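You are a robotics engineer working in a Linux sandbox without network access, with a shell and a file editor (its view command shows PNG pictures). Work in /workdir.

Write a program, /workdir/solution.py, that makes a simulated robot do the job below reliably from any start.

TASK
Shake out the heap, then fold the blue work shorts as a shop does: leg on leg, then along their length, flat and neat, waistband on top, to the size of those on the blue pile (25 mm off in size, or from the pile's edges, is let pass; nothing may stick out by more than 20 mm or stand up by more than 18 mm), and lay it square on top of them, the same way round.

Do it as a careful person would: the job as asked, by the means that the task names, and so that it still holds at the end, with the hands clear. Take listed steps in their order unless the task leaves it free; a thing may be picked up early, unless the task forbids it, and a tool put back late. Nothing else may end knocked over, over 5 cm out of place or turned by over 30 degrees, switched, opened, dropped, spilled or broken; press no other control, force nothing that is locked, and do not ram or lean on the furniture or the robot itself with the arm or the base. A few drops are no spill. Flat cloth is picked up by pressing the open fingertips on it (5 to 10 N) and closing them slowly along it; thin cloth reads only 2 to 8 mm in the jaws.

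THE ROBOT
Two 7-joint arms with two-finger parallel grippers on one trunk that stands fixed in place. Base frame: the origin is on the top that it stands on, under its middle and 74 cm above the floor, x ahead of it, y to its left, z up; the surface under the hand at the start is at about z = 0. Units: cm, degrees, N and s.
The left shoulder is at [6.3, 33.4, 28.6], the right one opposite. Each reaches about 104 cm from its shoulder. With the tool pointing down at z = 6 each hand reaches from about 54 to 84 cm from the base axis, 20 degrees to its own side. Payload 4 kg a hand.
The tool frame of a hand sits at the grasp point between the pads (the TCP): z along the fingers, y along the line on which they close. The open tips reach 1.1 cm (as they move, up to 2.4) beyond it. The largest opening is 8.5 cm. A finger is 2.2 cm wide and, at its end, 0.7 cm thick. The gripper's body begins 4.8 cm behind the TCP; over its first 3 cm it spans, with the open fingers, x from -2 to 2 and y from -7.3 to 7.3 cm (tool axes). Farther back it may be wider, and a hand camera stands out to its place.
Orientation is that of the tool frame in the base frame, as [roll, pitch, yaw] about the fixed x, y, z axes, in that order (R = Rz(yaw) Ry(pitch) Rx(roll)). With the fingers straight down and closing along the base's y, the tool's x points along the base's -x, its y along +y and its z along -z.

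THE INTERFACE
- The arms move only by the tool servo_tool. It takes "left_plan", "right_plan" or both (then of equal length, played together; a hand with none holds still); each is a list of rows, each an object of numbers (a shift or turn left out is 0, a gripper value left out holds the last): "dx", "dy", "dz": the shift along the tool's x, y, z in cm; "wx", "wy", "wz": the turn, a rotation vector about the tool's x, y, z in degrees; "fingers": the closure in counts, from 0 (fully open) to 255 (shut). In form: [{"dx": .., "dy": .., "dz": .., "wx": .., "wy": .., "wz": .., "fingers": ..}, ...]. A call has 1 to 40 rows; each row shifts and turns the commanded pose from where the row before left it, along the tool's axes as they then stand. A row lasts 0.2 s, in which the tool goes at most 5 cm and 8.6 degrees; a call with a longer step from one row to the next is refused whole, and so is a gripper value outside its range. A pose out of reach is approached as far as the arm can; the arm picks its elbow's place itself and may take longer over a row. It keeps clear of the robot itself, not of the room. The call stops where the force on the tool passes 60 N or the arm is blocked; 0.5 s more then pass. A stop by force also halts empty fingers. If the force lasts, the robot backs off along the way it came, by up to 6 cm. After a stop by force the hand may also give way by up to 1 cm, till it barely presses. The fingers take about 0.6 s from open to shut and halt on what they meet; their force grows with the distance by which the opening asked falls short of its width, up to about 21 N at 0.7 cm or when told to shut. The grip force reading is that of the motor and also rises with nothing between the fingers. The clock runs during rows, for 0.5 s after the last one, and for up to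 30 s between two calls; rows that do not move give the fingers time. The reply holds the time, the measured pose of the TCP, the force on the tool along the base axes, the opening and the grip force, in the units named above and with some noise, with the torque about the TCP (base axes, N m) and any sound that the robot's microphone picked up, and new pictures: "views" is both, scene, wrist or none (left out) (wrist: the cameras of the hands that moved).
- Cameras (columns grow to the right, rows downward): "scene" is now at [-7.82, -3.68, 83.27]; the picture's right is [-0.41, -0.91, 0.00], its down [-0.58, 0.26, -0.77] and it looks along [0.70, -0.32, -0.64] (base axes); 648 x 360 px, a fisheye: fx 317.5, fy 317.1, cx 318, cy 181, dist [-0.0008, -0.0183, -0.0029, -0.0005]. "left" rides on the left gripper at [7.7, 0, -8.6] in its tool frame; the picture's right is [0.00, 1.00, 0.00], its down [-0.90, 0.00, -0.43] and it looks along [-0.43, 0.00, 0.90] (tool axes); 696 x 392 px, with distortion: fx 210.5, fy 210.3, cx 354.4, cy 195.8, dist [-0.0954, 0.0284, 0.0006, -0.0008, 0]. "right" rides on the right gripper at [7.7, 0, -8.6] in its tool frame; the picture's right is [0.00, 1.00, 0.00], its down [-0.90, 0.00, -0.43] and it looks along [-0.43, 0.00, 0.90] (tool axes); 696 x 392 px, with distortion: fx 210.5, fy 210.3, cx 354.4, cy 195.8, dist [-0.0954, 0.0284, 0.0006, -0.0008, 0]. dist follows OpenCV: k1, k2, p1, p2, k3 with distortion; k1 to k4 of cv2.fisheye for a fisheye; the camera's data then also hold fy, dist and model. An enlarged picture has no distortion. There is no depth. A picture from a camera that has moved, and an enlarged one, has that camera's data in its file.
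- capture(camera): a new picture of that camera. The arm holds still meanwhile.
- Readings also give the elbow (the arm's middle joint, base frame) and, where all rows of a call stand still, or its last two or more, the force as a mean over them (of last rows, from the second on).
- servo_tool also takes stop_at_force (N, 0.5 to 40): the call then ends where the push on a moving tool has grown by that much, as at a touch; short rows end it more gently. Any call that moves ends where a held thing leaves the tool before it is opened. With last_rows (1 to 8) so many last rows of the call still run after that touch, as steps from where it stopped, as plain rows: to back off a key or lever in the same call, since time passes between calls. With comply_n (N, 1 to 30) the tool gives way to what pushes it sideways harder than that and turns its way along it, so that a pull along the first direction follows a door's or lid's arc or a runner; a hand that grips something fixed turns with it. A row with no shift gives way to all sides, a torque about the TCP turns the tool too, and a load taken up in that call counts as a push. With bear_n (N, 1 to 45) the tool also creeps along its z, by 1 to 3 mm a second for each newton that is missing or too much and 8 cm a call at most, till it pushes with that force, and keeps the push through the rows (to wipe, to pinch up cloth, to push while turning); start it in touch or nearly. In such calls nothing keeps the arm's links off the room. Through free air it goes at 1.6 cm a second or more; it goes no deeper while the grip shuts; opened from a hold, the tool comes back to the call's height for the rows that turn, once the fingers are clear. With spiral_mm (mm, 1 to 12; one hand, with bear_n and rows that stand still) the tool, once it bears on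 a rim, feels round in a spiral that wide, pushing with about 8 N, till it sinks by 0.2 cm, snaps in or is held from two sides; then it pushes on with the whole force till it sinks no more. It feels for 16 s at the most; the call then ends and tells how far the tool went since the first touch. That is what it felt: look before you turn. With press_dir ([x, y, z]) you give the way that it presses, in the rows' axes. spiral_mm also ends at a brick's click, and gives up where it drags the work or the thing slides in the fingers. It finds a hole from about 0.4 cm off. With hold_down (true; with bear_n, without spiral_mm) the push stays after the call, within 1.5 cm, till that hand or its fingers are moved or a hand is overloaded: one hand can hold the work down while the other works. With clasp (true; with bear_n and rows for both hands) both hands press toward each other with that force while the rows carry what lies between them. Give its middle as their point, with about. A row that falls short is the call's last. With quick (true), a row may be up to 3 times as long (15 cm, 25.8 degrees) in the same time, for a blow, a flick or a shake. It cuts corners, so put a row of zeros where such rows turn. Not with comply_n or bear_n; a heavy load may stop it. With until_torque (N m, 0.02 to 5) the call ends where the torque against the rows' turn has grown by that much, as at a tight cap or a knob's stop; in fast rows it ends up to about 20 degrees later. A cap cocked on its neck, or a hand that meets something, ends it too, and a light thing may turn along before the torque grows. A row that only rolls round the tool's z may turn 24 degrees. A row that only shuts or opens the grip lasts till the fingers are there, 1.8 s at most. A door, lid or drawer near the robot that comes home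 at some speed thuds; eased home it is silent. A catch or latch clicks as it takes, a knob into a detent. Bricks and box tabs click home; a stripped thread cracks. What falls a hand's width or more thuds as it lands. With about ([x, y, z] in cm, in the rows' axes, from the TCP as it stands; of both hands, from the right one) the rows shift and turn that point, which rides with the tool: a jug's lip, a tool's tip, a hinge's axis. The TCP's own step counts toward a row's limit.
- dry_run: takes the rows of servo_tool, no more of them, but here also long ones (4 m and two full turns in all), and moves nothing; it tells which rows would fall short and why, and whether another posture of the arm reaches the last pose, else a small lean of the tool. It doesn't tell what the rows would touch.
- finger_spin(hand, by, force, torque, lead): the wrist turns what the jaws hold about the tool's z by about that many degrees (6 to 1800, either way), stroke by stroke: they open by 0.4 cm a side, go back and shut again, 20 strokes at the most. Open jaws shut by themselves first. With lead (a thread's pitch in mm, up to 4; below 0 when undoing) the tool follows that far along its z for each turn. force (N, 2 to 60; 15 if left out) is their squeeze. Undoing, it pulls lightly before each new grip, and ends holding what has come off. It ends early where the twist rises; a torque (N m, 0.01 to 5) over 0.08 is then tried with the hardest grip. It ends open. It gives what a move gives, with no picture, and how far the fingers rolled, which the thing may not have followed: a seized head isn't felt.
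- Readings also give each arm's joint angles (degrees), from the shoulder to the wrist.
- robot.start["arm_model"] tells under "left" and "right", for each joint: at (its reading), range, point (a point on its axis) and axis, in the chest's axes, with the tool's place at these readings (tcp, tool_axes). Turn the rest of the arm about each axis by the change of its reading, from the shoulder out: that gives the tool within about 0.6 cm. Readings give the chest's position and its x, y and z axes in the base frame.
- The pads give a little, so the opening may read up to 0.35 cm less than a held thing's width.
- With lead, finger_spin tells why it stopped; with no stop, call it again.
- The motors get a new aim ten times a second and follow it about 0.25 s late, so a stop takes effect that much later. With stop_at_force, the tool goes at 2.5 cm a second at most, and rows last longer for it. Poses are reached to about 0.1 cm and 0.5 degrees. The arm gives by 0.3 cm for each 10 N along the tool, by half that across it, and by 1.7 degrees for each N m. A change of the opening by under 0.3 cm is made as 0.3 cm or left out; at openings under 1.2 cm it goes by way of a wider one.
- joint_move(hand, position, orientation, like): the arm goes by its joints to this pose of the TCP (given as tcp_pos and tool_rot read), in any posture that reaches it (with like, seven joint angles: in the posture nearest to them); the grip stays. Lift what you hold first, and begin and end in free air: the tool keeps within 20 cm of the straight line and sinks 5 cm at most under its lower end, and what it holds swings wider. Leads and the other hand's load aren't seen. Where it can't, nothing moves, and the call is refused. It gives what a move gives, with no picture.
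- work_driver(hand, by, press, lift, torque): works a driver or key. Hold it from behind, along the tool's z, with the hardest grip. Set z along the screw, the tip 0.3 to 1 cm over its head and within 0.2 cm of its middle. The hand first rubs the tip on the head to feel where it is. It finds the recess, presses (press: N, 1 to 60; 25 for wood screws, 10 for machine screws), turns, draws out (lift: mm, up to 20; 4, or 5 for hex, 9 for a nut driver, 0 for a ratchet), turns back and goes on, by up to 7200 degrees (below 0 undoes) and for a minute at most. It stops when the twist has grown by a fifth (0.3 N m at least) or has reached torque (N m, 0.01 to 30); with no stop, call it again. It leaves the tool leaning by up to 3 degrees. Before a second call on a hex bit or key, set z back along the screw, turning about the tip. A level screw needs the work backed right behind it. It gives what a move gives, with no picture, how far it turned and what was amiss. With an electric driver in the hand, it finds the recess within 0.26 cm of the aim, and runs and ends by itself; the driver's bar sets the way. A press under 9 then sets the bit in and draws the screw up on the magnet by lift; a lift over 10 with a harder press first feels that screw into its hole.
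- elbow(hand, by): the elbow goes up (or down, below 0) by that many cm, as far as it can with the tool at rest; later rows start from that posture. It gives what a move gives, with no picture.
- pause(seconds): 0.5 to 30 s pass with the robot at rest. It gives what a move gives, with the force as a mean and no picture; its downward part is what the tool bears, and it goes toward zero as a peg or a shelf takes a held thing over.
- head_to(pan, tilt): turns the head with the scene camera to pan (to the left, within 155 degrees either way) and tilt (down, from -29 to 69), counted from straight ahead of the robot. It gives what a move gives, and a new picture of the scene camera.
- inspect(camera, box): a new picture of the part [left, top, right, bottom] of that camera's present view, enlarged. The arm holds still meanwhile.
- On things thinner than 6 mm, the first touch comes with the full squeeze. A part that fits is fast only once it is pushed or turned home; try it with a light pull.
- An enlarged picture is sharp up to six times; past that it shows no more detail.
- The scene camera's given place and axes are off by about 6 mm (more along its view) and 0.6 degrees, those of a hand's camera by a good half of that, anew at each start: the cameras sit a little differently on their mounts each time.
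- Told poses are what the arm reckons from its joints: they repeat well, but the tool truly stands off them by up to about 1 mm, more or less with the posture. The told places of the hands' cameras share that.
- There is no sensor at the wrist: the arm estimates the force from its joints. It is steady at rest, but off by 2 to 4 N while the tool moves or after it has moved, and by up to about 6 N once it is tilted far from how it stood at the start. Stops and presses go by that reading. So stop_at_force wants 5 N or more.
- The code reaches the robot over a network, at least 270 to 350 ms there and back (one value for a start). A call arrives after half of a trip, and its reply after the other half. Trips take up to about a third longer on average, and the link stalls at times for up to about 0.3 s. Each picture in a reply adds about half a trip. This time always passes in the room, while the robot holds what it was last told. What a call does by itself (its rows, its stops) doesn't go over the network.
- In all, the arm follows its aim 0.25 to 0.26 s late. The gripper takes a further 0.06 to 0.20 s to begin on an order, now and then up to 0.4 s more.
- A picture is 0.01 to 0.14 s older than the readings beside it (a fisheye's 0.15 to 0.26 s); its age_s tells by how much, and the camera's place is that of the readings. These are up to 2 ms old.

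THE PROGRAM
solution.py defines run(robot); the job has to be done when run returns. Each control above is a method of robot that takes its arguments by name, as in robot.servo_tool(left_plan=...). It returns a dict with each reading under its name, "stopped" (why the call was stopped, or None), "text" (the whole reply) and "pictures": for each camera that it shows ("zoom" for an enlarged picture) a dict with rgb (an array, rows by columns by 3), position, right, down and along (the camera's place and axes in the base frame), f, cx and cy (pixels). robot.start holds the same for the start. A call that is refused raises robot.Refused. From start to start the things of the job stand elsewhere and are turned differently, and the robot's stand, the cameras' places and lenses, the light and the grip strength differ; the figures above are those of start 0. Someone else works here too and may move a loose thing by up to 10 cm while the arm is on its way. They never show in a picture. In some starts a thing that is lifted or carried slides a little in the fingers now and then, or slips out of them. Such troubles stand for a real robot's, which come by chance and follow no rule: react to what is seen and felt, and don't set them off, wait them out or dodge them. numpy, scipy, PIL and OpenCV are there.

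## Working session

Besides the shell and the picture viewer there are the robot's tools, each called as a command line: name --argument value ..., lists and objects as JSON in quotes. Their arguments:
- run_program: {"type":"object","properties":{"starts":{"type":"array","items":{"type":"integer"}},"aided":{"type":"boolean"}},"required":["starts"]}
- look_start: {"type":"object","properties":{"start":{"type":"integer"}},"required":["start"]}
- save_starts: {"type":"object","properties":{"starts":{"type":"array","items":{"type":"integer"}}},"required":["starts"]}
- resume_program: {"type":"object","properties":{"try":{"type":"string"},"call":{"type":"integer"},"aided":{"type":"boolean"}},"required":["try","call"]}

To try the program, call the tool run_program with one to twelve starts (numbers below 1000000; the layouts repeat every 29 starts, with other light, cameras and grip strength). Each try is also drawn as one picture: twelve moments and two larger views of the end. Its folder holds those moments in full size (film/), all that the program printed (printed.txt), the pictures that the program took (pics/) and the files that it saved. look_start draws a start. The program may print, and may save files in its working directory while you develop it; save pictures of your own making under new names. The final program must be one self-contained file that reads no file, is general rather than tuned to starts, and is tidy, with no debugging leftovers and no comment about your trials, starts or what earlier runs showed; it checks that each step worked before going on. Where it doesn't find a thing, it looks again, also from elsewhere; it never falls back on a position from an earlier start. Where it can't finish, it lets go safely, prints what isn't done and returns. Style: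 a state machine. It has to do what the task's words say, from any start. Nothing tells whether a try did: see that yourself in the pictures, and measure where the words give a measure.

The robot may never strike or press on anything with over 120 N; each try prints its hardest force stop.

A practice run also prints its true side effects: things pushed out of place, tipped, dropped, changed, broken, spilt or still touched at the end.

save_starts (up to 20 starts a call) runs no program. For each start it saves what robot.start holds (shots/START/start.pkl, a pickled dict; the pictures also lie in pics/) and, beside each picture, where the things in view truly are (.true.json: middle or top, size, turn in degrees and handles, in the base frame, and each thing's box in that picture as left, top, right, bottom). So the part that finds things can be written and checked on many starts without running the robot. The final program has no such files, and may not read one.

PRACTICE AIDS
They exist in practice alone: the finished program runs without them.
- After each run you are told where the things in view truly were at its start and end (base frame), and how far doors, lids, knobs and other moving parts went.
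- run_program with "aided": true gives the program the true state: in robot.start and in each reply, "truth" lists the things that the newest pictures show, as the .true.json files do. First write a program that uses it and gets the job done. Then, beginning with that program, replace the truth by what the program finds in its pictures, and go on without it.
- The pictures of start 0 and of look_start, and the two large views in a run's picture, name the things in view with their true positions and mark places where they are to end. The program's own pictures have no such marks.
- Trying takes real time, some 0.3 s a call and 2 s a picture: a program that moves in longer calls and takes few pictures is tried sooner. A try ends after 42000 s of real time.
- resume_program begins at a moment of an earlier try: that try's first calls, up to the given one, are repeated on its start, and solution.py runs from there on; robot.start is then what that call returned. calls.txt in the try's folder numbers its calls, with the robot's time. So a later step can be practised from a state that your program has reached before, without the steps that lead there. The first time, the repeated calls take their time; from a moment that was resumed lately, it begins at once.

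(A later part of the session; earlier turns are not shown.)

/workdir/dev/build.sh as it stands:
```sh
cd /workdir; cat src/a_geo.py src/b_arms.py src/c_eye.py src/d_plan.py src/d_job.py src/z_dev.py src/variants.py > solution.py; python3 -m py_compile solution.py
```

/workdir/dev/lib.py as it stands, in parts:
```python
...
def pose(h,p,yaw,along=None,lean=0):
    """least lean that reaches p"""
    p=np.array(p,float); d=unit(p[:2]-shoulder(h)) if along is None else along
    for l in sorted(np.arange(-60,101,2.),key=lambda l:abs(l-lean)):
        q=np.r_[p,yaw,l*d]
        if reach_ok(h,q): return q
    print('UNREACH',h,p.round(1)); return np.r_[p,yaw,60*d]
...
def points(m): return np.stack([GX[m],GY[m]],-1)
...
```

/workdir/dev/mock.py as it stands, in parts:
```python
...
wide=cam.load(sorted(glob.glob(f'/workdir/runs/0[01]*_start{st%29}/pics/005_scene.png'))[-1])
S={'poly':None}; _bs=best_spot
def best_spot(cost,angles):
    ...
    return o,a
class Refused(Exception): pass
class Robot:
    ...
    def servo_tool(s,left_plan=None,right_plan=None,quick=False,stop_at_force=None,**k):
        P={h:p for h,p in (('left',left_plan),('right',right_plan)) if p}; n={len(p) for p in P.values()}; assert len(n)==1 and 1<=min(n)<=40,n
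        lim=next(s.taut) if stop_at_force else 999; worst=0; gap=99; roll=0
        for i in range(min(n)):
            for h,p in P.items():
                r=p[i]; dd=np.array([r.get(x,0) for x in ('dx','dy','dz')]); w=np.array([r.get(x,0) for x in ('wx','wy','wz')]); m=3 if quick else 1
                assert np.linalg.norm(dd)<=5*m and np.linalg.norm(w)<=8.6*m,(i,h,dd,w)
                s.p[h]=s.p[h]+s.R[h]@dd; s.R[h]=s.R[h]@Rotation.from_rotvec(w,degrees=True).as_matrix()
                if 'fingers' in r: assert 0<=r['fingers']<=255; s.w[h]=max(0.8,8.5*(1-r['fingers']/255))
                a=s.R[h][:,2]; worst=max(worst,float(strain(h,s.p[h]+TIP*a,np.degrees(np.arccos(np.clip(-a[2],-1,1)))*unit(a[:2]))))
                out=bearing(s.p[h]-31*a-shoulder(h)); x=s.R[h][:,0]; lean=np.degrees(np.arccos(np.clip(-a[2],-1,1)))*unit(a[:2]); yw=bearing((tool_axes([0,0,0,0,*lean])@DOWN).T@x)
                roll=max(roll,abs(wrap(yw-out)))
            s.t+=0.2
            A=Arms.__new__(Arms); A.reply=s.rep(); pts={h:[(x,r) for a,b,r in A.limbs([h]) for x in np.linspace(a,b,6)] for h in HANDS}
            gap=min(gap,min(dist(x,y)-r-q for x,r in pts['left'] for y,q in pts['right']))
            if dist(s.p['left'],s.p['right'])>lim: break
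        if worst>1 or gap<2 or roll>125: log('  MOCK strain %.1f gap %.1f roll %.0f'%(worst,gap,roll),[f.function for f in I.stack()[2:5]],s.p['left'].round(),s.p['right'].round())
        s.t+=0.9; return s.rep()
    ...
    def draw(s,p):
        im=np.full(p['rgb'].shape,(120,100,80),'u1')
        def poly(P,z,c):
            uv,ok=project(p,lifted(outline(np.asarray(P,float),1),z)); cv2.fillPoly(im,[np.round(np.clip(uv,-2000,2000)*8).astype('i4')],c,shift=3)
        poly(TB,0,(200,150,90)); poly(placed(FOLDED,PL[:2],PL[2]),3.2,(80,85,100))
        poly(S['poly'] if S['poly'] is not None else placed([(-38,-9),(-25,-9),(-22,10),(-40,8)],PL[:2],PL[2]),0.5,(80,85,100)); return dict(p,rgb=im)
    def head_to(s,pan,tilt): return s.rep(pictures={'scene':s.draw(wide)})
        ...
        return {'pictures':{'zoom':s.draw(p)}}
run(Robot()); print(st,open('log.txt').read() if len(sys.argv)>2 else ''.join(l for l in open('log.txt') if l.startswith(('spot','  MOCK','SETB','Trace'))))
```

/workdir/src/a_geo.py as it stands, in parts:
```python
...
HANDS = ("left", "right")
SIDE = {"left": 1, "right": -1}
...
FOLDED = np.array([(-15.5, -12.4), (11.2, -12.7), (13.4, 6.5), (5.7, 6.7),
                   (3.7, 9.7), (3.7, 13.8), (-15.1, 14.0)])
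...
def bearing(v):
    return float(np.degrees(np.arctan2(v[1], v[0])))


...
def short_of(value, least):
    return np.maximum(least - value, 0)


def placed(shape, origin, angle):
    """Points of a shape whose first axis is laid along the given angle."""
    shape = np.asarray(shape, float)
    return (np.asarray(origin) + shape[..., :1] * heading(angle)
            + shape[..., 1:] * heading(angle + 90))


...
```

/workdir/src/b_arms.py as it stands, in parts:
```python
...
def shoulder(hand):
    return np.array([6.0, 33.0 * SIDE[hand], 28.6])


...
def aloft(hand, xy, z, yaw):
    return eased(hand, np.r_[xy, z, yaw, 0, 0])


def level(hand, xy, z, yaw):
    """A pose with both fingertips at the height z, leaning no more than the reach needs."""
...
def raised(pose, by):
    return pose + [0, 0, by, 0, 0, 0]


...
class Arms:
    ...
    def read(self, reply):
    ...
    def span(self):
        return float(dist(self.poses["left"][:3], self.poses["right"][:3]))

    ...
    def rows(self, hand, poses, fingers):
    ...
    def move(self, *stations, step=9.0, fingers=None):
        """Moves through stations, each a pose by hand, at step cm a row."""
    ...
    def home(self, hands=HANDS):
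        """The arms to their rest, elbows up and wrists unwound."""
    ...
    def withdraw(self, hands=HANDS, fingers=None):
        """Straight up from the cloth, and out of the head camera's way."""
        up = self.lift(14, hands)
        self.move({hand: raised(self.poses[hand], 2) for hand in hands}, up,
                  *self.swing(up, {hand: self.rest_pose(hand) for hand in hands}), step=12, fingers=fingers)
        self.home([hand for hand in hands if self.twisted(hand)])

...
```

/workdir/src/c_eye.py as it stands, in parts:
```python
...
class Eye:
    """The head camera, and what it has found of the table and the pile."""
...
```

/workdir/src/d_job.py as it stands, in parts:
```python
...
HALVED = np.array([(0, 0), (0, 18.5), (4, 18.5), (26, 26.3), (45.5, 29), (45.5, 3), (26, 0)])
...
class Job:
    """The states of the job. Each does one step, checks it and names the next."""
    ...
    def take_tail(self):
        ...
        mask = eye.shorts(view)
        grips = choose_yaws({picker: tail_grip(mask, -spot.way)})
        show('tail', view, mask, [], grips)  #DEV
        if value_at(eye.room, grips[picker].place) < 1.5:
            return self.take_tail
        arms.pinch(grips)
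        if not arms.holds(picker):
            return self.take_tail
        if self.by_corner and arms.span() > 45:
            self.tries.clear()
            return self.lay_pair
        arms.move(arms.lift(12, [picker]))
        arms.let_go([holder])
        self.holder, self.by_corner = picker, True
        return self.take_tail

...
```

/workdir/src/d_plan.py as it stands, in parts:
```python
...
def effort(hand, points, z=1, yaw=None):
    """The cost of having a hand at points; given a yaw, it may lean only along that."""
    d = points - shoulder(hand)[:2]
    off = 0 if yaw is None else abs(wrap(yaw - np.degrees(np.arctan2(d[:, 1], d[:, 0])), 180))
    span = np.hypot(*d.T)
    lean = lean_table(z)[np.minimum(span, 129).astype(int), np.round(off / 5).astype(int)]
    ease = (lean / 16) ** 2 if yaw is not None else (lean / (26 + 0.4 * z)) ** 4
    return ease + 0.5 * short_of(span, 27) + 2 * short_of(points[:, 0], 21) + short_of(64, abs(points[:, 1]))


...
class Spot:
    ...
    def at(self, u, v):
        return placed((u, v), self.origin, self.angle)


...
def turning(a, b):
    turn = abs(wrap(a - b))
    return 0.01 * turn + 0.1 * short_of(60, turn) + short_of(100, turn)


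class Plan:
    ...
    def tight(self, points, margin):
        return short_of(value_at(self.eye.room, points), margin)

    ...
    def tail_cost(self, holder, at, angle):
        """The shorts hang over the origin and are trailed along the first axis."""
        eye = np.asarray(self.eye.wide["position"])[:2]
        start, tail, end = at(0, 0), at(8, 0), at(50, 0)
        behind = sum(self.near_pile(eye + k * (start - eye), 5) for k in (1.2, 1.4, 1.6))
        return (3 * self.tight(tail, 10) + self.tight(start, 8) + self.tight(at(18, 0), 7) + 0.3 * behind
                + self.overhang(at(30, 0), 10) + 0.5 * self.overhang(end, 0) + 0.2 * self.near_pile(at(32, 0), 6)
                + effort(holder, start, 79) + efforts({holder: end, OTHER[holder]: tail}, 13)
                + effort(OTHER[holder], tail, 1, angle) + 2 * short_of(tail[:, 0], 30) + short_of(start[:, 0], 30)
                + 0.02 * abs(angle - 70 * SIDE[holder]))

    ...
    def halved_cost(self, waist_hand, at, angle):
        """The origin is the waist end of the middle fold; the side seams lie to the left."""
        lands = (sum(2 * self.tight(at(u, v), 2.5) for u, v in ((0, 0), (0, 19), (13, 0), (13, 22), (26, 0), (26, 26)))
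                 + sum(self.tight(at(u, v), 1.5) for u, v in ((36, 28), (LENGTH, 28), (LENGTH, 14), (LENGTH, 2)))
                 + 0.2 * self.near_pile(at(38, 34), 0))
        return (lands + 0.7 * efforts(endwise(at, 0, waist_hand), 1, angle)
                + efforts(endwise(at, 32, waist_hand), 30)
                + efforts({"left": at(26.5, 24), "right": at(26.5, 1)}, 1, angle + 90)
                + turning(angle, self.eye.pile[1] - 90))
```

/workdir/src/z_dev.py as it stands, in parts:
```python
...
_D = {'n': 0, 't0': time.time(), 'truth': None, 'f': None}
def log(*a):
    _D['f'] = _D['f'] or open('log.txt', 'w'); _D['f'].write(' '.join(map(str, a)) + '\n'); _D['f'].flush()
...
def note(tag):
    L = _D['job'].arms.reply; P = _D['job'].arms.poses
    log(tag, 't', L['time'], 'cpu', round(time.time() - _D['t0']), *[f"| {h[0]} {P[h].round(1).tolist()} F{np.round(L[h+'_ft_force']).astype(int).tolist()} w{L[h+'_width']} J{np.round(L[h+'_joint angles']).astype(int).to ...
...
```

View /workdir/dev/m.png

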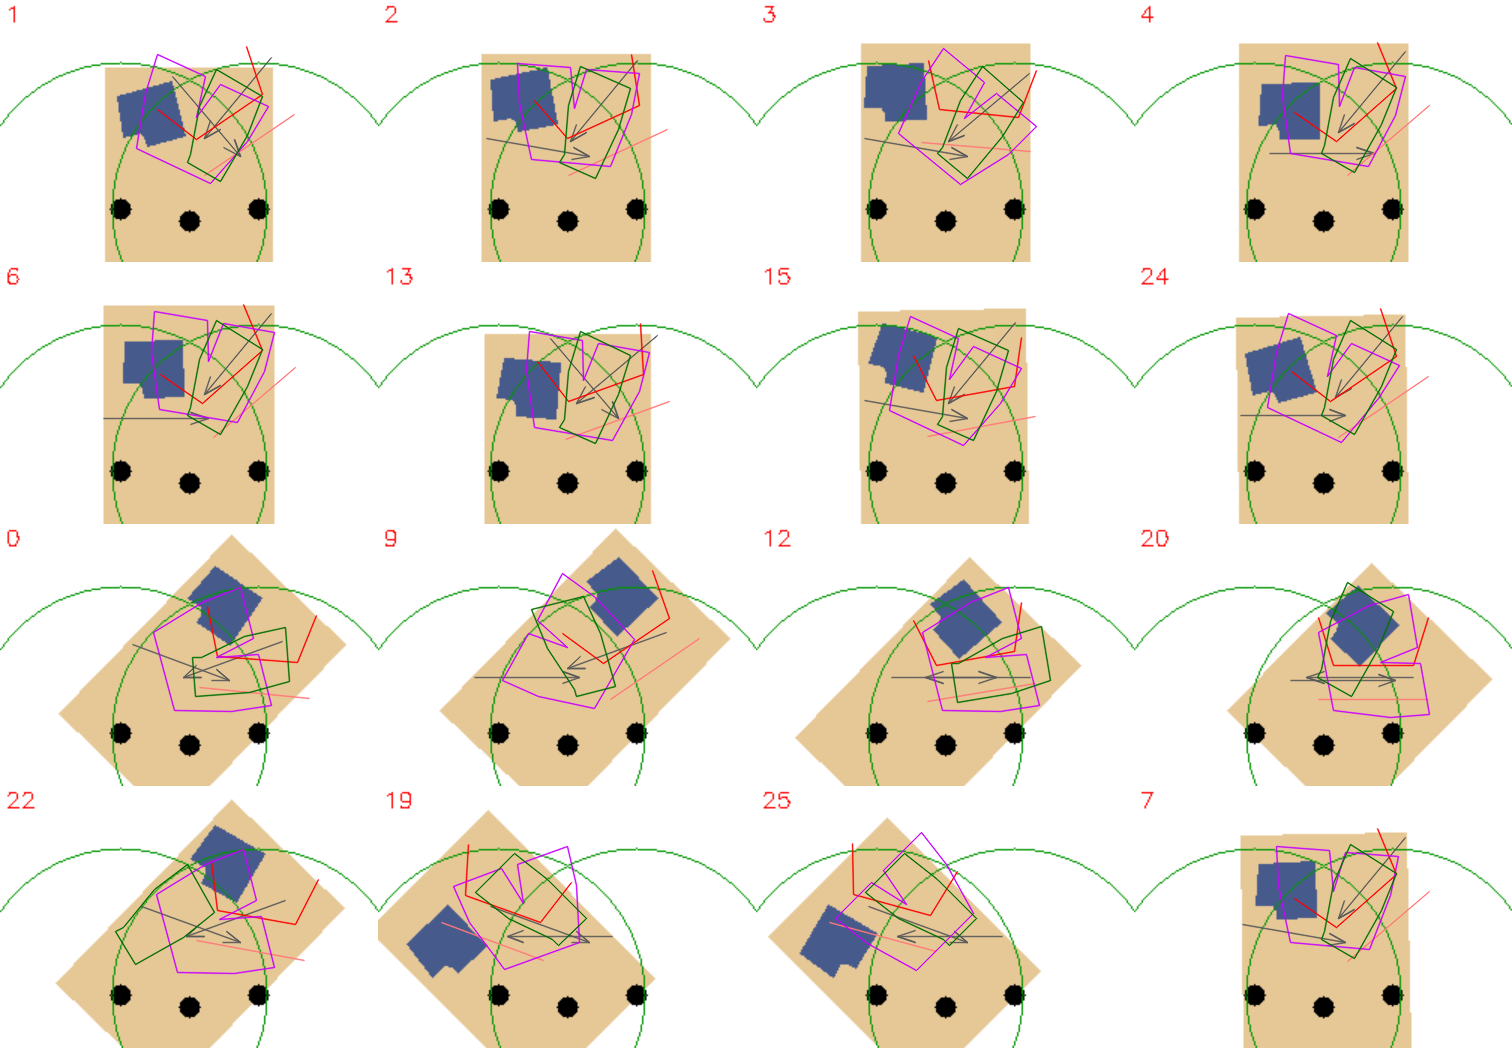

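```bash
cd /workdir && cat > exp/x14.py <<'EOF'
def _run(robot):
    job = Job(robot); _D['job'] = job; arms = job.arms
    arms.home()
    for yaw in (100, 135, 160, 0, -100, -135, -160, 0):
        st = {}
        for h in HANDS:
            xy = np.array([40., 24 * SIDE[h]]); st[h] = aloft(h, xy, 25, bearing(xy - shoulder(h)[:2]) + yaw)
        try: arms.move(st, st)
        except Setback as e: log(e)
        note('roll %d' % yaw)
    arms.withdraw()
    def dry(h, pose):
        r = robot.dry_run(**{h + '_plan': arms.rows(h, [raised(pose, 10), pose], None)})
        t = [l for l in r['text'].split('\n') if 'row' in l or 'reach' in l]
        log(h, pose.round().tolist(), ' '.join(t)[:170])
    for h in ('left',):
        arms.move({h: aloft(h, np.array([32., 5]), 20, 0)})
        for xy in ((20, 0), (17, 0), (14, 0), (20, 10), (17, 8), (14, 8), (20, -12), (16, -12), (20, 20), (24, 24), (26, 33)):
            for yaw in (0, -60):
                dry(h, level(h, np.array(xy, float), 1, yaw))
EOF
echo 'cd /workdir; cat src/a_geo.py src/b_arms.py src/c_eye.py src/d_plan.py src/d_job.py src/z_dev.py src/variants.py exp/$1.py > solution.py; python3 -m py_compile solution.py' > exp/mk.sh; sh exp/mk.sh x14
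```

```text
(no output)
```

run_program --starts '[20]' --aided true

```text
start 20: the program ran to its end; ended at 49 s after 34 calls; force stops 0; side effects: none; picture: runs/031_start20/film.png
truly, at the start (base frame, cm): blue work shorts middle [33.4, -51.7, 3.2], its own corners (two of the hem, then the upper outer ends) [[32.0, -45.6, 0.1], [26.8, -55.5, 0.1], [24.0, -55.4, 2.6], [28.8, -42.7, 0.5]], the middle of its top edge [27.4, -57.9, 4.5], 19% lying open; folded blue work shorts middle [58.6, -15.7, 2.4], turned 47.0 degrees; folded blue work shorts middle [60.2, -16.8, 0.8], turned 44.0 degrees
truly, at the end (base frame, cm): blue work shorts middle [33.4, -51.7, 3.2], its own corners (two of the hem, then the upper outer ends) [[32.0, -45.6, 0.1], [26.8, -55.5, 0.1], [24.0, -55.4, 2.6], [28.8, -42.7, 0.5]], the middle of its top edge [27.4, -57.9, 4.5], 19% lying open; folded blue work shorts middle [58.6, -15.7, 2.4], turned 47.0 degrees; folded blue work shorts middle [60.2, -16.8, 0.8], turned 44.0 degrees
```

```bash
cd /workdir; cut -c1-260 runs/031_start20/log.txt | sed -E 's/ F\[[^]]*\]//g'
```

```text
roll 100 t 19.3 cpu 13 | l [40.0,23.9,25.0,85.2,-0.3,0.2] w8.51 J[62,11,56,105,-10,69,-88] | r [39.8,-24.0,25.0,115.2,-0.1,-0.0] w8.51 J[-11,10,-30,103,6,68,94]
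roll 135 t 20.9 cpu 14 | l [40.0,24.0,25.1,120.4,0.3,-0.2] w8.51 J[76,19,81,106,-20,72,-110] | r [40.1,-24.1,25.0,149.7,0.2,-0.0] w8.51 J[-33,16,-60,103,15,70,118]
roll 160 t 22.4 cpu 15 | l [39.9,24.0,25.0,145.0,-0.2,0.0] w8.51 J[78,24,88,106,-25,75,-128] | r [40.0,-24.0,25.0,174.8,-0.0,-0.1] w8.51 J[-37,19,-67,102,19,71,140]
roll 0 t 25.9 cpu 18 | l [40.1,24.0,25.0,-14.8,-0.0,-0.0] w8.51 J[2,9,-15,103,2,68,-2] | r [40.0,-23.9,25.0,15.0,0.0,0.3] w8.51 J[58,10,51,105,-9,68,11]
roll -100 t 28.4 cpu 20 | l [40.0,24.0,25.0,-114.7,0.2,0.0] w8.51 J[-41,24,-77,102,25,73,72] | r [40.0,-24.0,25.0,-85.5,0.0,-0.2] w8.51 J[78,28,93,106,-29,78,-64]
roll -135 t 29.9 cpu 21 | l [40.0,24.0,25.0,-150.3,-0.1,-0.3] w8.51 J[-43,34,-89,102,34,79,97] | r [40.0,-24.0,25.0,-120.1,-0.3,-0.1] w8.51 J[76,38,103,105,-37,86,-87]
roll -160 t 31.4 cpu 22 | l [40.0,24.0,24.9,-174.6,0.1,0.0] w8.51 J[-42,39,-94,102,39,83,115] | r [40.0,-24.0,25.0,-145.4,0.3,-0.2] w8.51 J[75,44,108,106,-42,91,-106]
roll 0 t 34.7 cpu 25 | l [40.0,24.0,25.1,-14.5,-0.2,0.1] w8.51 J[10,9,-5,104,1,68,-1] | r [40.0,-24.0,25.1,15.1,-0.0,0.1] w8.51 J[35,8,23,104,-4,68,5]
left [20.0, 0.0, 1.0, 0.0, 0.0, 0.0] every row is in reach
left [20.0, 0.0, 1.0, -60.0, 0.0, 0.0] every row is in reach
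left [17.0, 0.0, 1.0, 0.0, 0.0, 0.0] every row is in reach
left [17.0, 0.0, 1.0, -60.0, 0.0, 0.0] every row is in reach
left [14.0, 0.0, 1.0, 0.0, 0.0, 0.0] every row is in reach
left [14.0, 0.0, 1.0, -60.0, 0.0, 0.0] every row is in reach
left [20.0, 10.0, 1.0, 0.0, -14.0, 0.0] every row is in reach
left [20.0, 10.0, 1.0, -60.0, -4.0, 7.0] every row is in reach
left [17.0, 8.0, 1.0, 0.0, -15.0, 0.0] every row is in reach
left [17.0, 8.0, 1.0, -60.0, -4.0, 7.0] every row is in reach
left [14.0, 8.0, 1.0, 0.0, -21.0, 0.0] every row is in reach
left [14.0, 8.0, 1.0, -60.0, -5.0, 9.0] every row is in reach
left [20.0, -12.0, 1.0, 0.0, 0.0, 0.0] every row is in reach
left [20.0, -12.0, 1.0, -60.0, 0.0, 0.0] every row is in reach
left [16.0, -12.0, 1.0, 0.0, 0.0, 0.0] every row is in reach
left [16.0, -12.0, 1.0, -60.0, 0.0, 0.0] every row is in reach
left [20.0, 20.0, 1.0, 0.0, -27.0, 0.0] every row is in reach
left [20.0, 20.0, 1.0, -60.0, -12.0, 21.0] every row is in reach
left [24.0, 24.0, 1.0, 0.0, -23.0, 0.0] every row is in reach
left [24.0, 24.0, 1.0, -60.0, -12.0, 20.0] every row is in reach
left [26.0, 33.0, 1.0, 0.0, -21.0, 0.0] every row is in reach
left [26.0, 33.0, 2.0, -60.0, -16.0, 27.0] every row is in reach
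```

```bash
cd /workdir && python3 - <<'EOF'
s=open('src/d_plan.py').read()
s=s.replace("2 * short_of(points[:, 0], 21)","0.2 * short_of(points[:, 0], 22) + 2 * short_of(points[:, 0], 17)")
s=s.replace("0.1 * short_of(60, turn) + short_of(100, turn)","0.05 * short_of(60, turn) + 0.5 * short_of(110, turn)")
s=s.replace('''                 + sum(self.tight(at(u, v), 1.5) for u, v in ((36, 28), (LENGTH, 28), (LENGTH, 14), (LENGTH, 2)))
''','''                 + sum(0.3 * self.tight(at(u, v), 1.5) + self.tight(at(u, v), -5)
                       for u in (36, LENGTH) for v in (2, 15, 28))
''')
open('src/d_plan.py','w').write(s)

s=open('dev/mock.py').read()
a=s.index("S={'poly'"); b=s.index('class Refused')
s=s[:a]+'''S={'poly':None,'n':0}
OPEN=[(0,18.7),(26,27),(45.5,29),(45.5,4.5),(26,0),(45.5,-4.5),(45.5,-29),(26,-27),(0,-18.7)]
def shape():
    fr=[f for f in I.stack() if f.function in ('take_heap','take_tail','lay_pair','check_open','check_halved','look_round','lay_on_pile','pat_flat')][0]; job=_D['job']; who=fr.function
    P=lambda s,sp: placed(s,sp.origin,sp.angle)
    if who=='take_tail': return P([(8,0),(16,6),(40,8),(40,-8),(16,-6)],job.plan.tail[job.holder])
    if who=='lay_pair':
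        return P([(-23,18.5),(0,26),(0,-26),(-23,-18.5)] if job.tries.get('finding the waistband',0)>1 else [(-28,13*(-1)**st),(0,26),(0,-26)],job.plan.pair)
    if who=='check_open': return P(OPEN,job.plan.open)
    if who=='check_halved': return P(HALVED,job.plan.halved)
    if who in ('lay_on_pile','pat_flat'): return placed(FOLDED,PL[:2],PL[2])
    return placed([(-48,-9),(-28,-9),(-26,10),(-48,8)],PL[:2],round(PL[2]/45)*45)
Eye.hanging_length=lambda s,h: 62.0 if _D['job'].by_corner else 45.0
'''+s[b:]
s=s.replace("poly(S['poly'] if S['poly'] is not None else placed([(-38,-9),(-25,-9),(-22,10),(-40,8)],PL[:2],PL[2]),0.5,(80,85,100))","poly(shape(),0.5,(80,85,100))")
s=s.replace("roll>125","roll>135").replace("startswith(('spot',","startswith(('plan',")
open('dev/mock.py','w').write(s)
EOF
sh dev/build.sh && python3 dev/plan.py 1 2 3 4 6 13 15 24 0 9 12 20 22 19 25 7 | sed -E 's/^([0-9]+ plan [a-z]+) \([^)]*\) \([^)]*\)/\1/' | sed -n 9,16p; python3 dev/mock.py 2 v | sed -E 's/ J\[[^]]*\]//g; s/ F\[[^]]*\]//g' | cut -c1-170
```

```text
0 plan right ([70.0, -16.0], 30.0, 0.1) ([32.0, -21.0], 65.0, 2.1) ([26.0, -16.0], 20.0, 5.3)
9 plan right ([70.0, -21.0], 30.0, 0.1) ([34.0, -22.0], 60.0, 1.4) ([40.0, -28.0], 45.0, 3.2)
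12 plan left ([64.0, -9.0], 15.0, 0.8) ([34.0, 8.0], -75.0, 5.3) ([16.0, -10.0], -65.0, 7.7)
20 plan left ([60.0, -21.0], 10.0, 1.0) ([34.0, -2.0], -80.0, 8.3) ([14.0, 9.0], -45.0, 15.8)
22 plan right ([70.0, -20.0], 30.0, 0.1) ([32.0, -22.0], 60.0, 2.5) ([29.0, -20.0], 25.0, 4.1)
19 plan right ([66.0, 22.0], -15.0, 0.3) ([29.0, 3.0], 50.0, 9.1) ([42.0, -9.0], 45.0, 0.1)
25 plan right ([70.0, 16.0], -20.0, 0.1) ([28.0, -3.0], 45.0, 4.7) ([44.0, -12.0], 45.0, 0.1)
7 plan left ([62.0, -12.0], 15.0, 0.9) ([29.0, 15.0], -45.0, 2.7) ([22.0, -8.0], -45.0, 0.5)
2 VAR {'limit': 230, 'wgrip': 'diag', 'wend': 2.0, 'wsweep': 3.0, 'nopen': 4.5, 'hstretch': 0.0, 'hend': 2.0, 'hsweep': 3.0, 'hfit': 0.2, 'fopen': 5.0, 'fback': 1.8, 'fen
== look_round
calib 0 [0. 0. 0. 0. 0. 0.]
pile 0.059 [57.1 22.9] 102.1
pile 0.045 [57.5 22.9] 102.0
plan left ([30.0, -10.0], 80.0, 1.4) ([38.0, -2.0], -40.0, 1.8) ([68.0, -8.0], 25.0, 0.1) ([26.0, 9.0], -35.0, 2.8) ([20.0, -12.0], -35.0, 0.5)
== take_heap
show heap t 18.5 cpu 6 | l [40.0,56.0,26.0,-0.0,-0.0,0.0] w8.5 | r [40.0,-56.0,26.0,-0.0,0.0,0.0] w8.5
pinch t 24.7 cpu 6 | l [40.0,56.0,26.0,-0.0,-0.0,0.0] w8.5 | r [62.5,-22.3,0.8,10.8,0.0,-0.0] w0.8
== take_tail
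hang L 45.0 t 30.3 cpu 6 | l [40.0,56.0,26.0,0.0,0.0,-0.0] w8.5 | r [38.0,-1.5,79.0,44.5,41.3,40.7] w0.8
show tail t 33.6 cpu 7 | l [40.0,56.0,26.0,0.0,0.0,-0.0] w8.5 | r [63.3,-22.7,19.0,44.5,0.0,0.0] w0.8
pinch t 40.2 cpu 7 | l [46.6,-8.8,0.5,-38.6,-0.0,-0.0] w0.8 | r [63.3,-22.7,19.0,44.5,0.0,0.0] w0.8
== take_tail
hang L 62.0 t 48.6 cpu 7 | l [30.5,-10.5,79.0,-60.6,29.4,-52.3] w0.8 | r [40.0,-56.0,26.0,0.0,0.0,-0.0] w5.0
show tail t 52.1 cpu 7 | l [39.0,37.8,20.0,-60.6,0.0,0.0] w0.8 | r [40.0,-56.0,26.0,0.0,0.0,-0.0] w5.0
pinch t 58.3 cpu 8 | l [39.0,37.8,20.0,-60.6,0.0,0.0] w0.8 | r [32.4,0.5,0.5,80.5,0.0,-0.0] w0.8
== take_tail
hang L 62.0 t 66.3 cpu 8 | l [40.0,56.0,26.0,0.0,0.0,-0.0] w5.0 | r [38.0,-1.5,79.0,44.5,41.3,40.7] w0.8
show tail t 69.8 cpu 8 | l [40.0,56.0,26.0,0.0,0.0,-0.0] w5.0 | r [75.5,-33.0,20.0,44.5,6.0,0.0] w0.8
pinch t 76.4 cpu 8 | l [46.6,-8.8,0.5,-38.6,-0.0,-0.0] w0.8 | r [75.5,-33.0,20.0,44.5,6.0,0.0] w0.8
== take_tail
hang L 62.0 t 84.8 cpu 8 | l [30.5,-10.5,79.0,-60.6,29.4,-52.3] w0.8 | r [40.0,-56.0,26.0,-0.0,0.0,-0.0] w5.0
show tail t 88.3 cpu 9 | l [39.0,37.8,20.0,-60.6,0.0,-0.0] w0.8 | r [40.0,-56.0,26.0,-0.0,0.0,-0.0] w5.0
pinch t 94.5 cpu 9 | l [39.0,37.8,20.0,-60.6,0.0,-0.0] w0.8 | r [32.4,0.5,0.5,80.5,0.0,-0.0] w0.8
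== take_tail
hang L 62.0 t 102.5 cpu 9 | l [40.0,56.0,26.0,-0.0,0.0,0.0] w5.0 | r [38.0,-1.5,79.0,44.5,41.3,40.7] w0.8
show tail t 106.0 cpu 9 | l [40.0,56.0,26.0,-0.0,0.0,0.0] w5.0 | r [75.5,-33.0,20.0,44.5,6.0,0.0] w0.8
pinch t 112.6 cpu 9 | l [46.6,-8.8,0.5,-38.6,0.0,0.0] w0.8 | r [75.5,-33.0,20.0,44.5,6.0,0.0] w0.8
== take_tail
hang L 62.0 t 121.0 cpu 10 | l [30.5,-10.5,79.0,-60.6,29.4,-52.3] w0.8 | r [40.0,-56.0,26.0,0.0,0.0,-0.0] w5.0
show tail t 124.5 cpu 10 | l [39.0,37.8,20.0,-60.6,-0.0,-0.0] w0.8 | r [40.0,-56.0,26.0,0.0,0.0,-0.0] w5.0
pinch t 130.7 cpu 10 | l [39.0,37.8,20.0,-60.6,-0.0,-0.0] w0.8 | r [32.4,0.5,0.5,80.5,-0.0,0.0] w0.8
== take_tail
SETBACK finding two far corners didn't work in 6 tries
setback t 133.3 cpu 10 | l [39.0,37.8,20.0,-60.6,0.0,0.0] w5.0 | r [32.4,0.5,12.0,80.5,0.0,0.0] w0.8
== recover
== take_tail
hang L 45.0 t 140.0 cpu 10 | l [40.0,56.0,26.0,0.0,0.0,0.0] w5.0 | r [38.0,-1.5,79.0,44.5,41.3,40.7] w0.8
show tail t 143.3 cpu 11 | l [40.0,56.0,26.0,0.0,0.0,0.0] w5.0 | r [63.3,-22.7,19.0,44.5,0.0,-0.0] w0.8
pinch t 149.9 cpu 11 | l [46.6,-8.8,0.5,-38.6,0.0,0.0] w0.8 | r [63.3,-22.7,19.0,44.5,0.0,-0.0] w0.8
== take_tail
hang L 62.0 t 158.3 cpu 11 | l [30.5,-10.5,79.0,-60.6,29.4,-52.3] w0.8 | r [40.0,-56.0,26.0,0.0,0.0,-0.0] w5.0
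show tail t 161.8 cpu 12 | l [39.0,37.8,20.0,-60.6,-0.0,-0.0] w0.8 | r [40.0,-56.0,26.0,0.0,0.0,-0.0] w5.0
pinch t 168.0 cpu 12 | l [39.0,37.8,20.0,-60.6,-0.0,-0.0] w0.8 | r [32.4,0.5,0.5,80.5,-0.0,0.0] w0.8
== take_tail
hang L 62.0 t 176.0 cpu 12 | l [40.0,56.0,26.0,0.0,0.0,0.0] w5.0 | r [38.0,-1.5,79.0,44.5,41.3,40.7] w0.8
show tail t 179.5 cpu 13 | l [40.0,56.0,26.0,0.0,0.0,0.0] w5.0 | r [75.5,-33.0,20.0,44.5,6.0,0.0] w0.8
pinch t 186.1 cpu 13 | l [46.6,-8.8,0.5,-38.6,-0.0,-0.0] w0.8 | r [75.5,-33.0,20.0,44.5,6.0,0.0] w0.8
== take_tail
hang L 62.0 t 194.5 cpu 13 | l [30.5,-10.5,79.0,-60.6,29.4,-52.3] w0.8 | r [40.0,-56.0,26.0,0.0,0.0,-0.0] w5.0
show tail t 198.0 cpu 13 | l [39.0,37.8,20.0,-60.6,-0.0,-0.0] w0.8 | r [40.0,-56.0,26.0,0.0,0.0,-0.0] w5.0
pinch t 204.2 cpu 14 | l [39.0,37.8,20.0,-60.6,-0.0,-0.0] w0.8 | r [32.4,0.5,0.5,80.5,0.0,0.0] w0.8
== take_tail
hang L 62.0 t 212.2 cpu 14 | l [40.0,56.0,26.0,0.0,0.0,0.0] w5.0 | r [38.0,-1.5,79.0,44.5,41.3,40.7] w0.8
show tail t 215.7 cpu 14 | l [40.0,56.0,26.0,0.0,0.0,0.0] w5.0 | r [75.5,-33.0,20.0,44.5,6.0,0.0] w0.8
pinch t 222.3 cpu 14 | l [46.6,-8.8,0.5,-38.6,0.0,0.0] w0.8 | r [75.5,-33.0,20.0,44.5,6.0,0.0] w0.8
== take_tail
hang L 62.0 t 230.7 cpu 15 | l [30.5,-10.5,79.0,-60.6,29.4,-52.3] w0.8 | r [40.0,-56.0,26.0,-0.0,0.0,-0.0] w5.0
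show tail t 234.2 cpu 15 | l [39.0,37.8,20.0,-60.6,0.0,-0.0] w0.8 | r [40.0,-56.0,26.0,-0.0,0.0,-0.0] w5.0
pinch t 240.4 cpu 15 | l [39.0,37.8,20.0,-60.6,0.0,-0.0] w0.8 | r [32.4,0.5,0.5,80.5,0.0,-0.0] w0.8
```

View /workdir/dev/m.png

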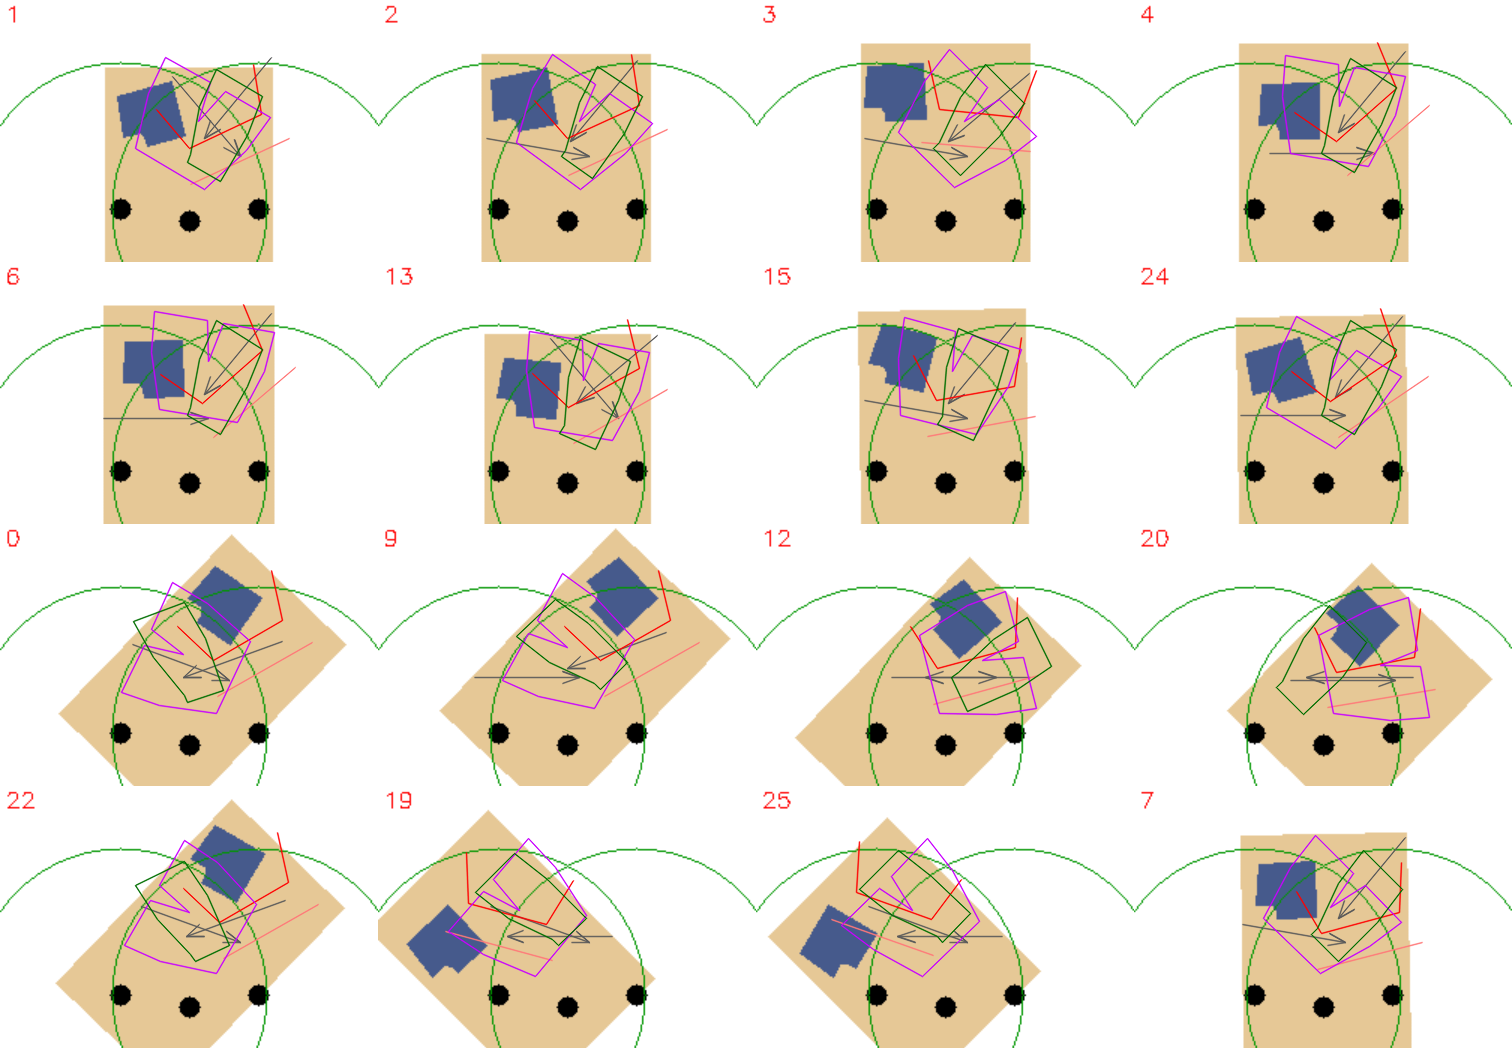

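```bash
cd /workdir && python3 - <<'EOF'
s=open('src/d_plan.py').read()
s=s.replace("start, tail, end = at(0, 0), at(8, 0), at(50, 0)","start, tail, end = at(0, 0), at(3, 0), at(50, 0)")
s=s.replace("3 * self.tight(tail, 10) + self.tight(start, 8) + self.tight(at(18, 0), 7)","3 * self.tight(tail, 9) + self.tight(tail, 12) + self.tight(at(14, 0), 7)")
open('src/d_plan.py','w').write(s)
s=open('src/d_job.py').read()
s=s.replace("if self.by_corner and arms.span() > 45:","if self.by_corner and length > 53 and arms.span() > 42:")
open('src/d_job.py','w').write(s)
s=open('dev/mock.py').read()
s=s.replace("P([(8,0),(16,6),(40,8),(40,-8),(16,-6)]","P([(1,0),(9,6),(40,8),(40,-8),(9,-6)]")
open('dev/mock.py','w').write(s)
EOF
sh dev/build.sh; python3 dev/mock.py 2 v | sed -E 's/ J\[[^]]*\]//g; s/ F\[[^]]*\]//g' | cut -c1-170 | tail -n +16
```

```text
Traceback (most recent call last):
  File "/workdir/dev/mock.py", line 69, in <module>
    run(Robot()); print(st,open('log.txt').read() if len(sys.argv)>2 else ''.join(l for l in open('log.txt') if l.startswith(('plan','  MOCK','SETB','Trace'))))
    ~~~^^^^^^^^^
  File "<string>", line 1338, in run
  File "<string>", line 1281, in run
  File "<string>", line 1141, in lay_open
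  File "<string>", line 1324, in side_look
  File "<string>", line 688, in enlarged
  File "/workdir/dev/mock.py", line 68, in inspect
    return {'pictures':{'zoom':s.draw(p)}}
                               ~~~~~~^^^
  File "/workdir/dev/mock.py", line 58, in draw
    poly(shape(),0.5,(80,85,100)); return dict(p,rgb=im)
         ~~~~~^^
  File "/workdir/dev/mock.py", line 11, in shape
    fr=[f for f in I.stack() if f.function in ('take_heap','take_tail','lay_pair','check_open','check_halved','look_round','lay_on_pile','pat_flat')][0]; job=_D['job']; who=fr.function
       ~~~~~~~~~~~~~~~~~~~~~~~~~~~~~~~~~~~~~~~~~~~~~~~~~~~~~~~~~~~~~~~~~~~~~~~~~~~~~~~~~~~~~~~~~~~~~~~~~~~~~~~~~~~~~~~~~~~~~~~~~~~~~~~~~~~~~~~~~~~~~~^^^
IndexError: list index out of range
```

```bash
cd /workdir; ls; ls src dev exp; wc -l src/*; cat dev/build.sh
```

```text
__pycache__
dev
exp
pics
runs
shots
solution.py
src
src_old
start0
dev:
__pycache__
build.sh
c.py
cam.py
chk.py
e1.py
e2.py
e3.py
e4.py
e5.py
grid.py
k.py
lay.py
lib.py
lib0.py
list.py
m.png
mock.py
mont.py
piles.pkl
plan.py
scenes0.png
scenes1.png
scenes2.png
see.py
t2.py
t3.py
t4.py
t5.py
t6.py
t7.py
t8.py
t9.py
tables.pkl
td.png
td.py
tv.py

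exp:
head.py
mk.sh
see.sh
x1.py
x10.py
x11.py
x12.py
x13.py
x14.py
x2.py
x3.py
x4.py
x5.py
x6.py
x7.py
x8.py
x9.py

src:
a_geo.py
b_arms.py
c_eye.py
d_job.py
d_plan.py
variants.py
z_dev.py
  310 src/a_geo.py
  346 src/b_arms.py
  204 src/c_eye.py
  288 src/d_job.py
  138 src/d_plan.py
    2 src/variants.py
   53 src/z_dev.py
 1341 total
cd /workdir; cat src/a_geo.py src/b_arms.py src/c_eye.py src/d_plan.py src/d_job.py src/z_dev.py src/variants.py > solution.py; python3 -m py_compile solution.py
```

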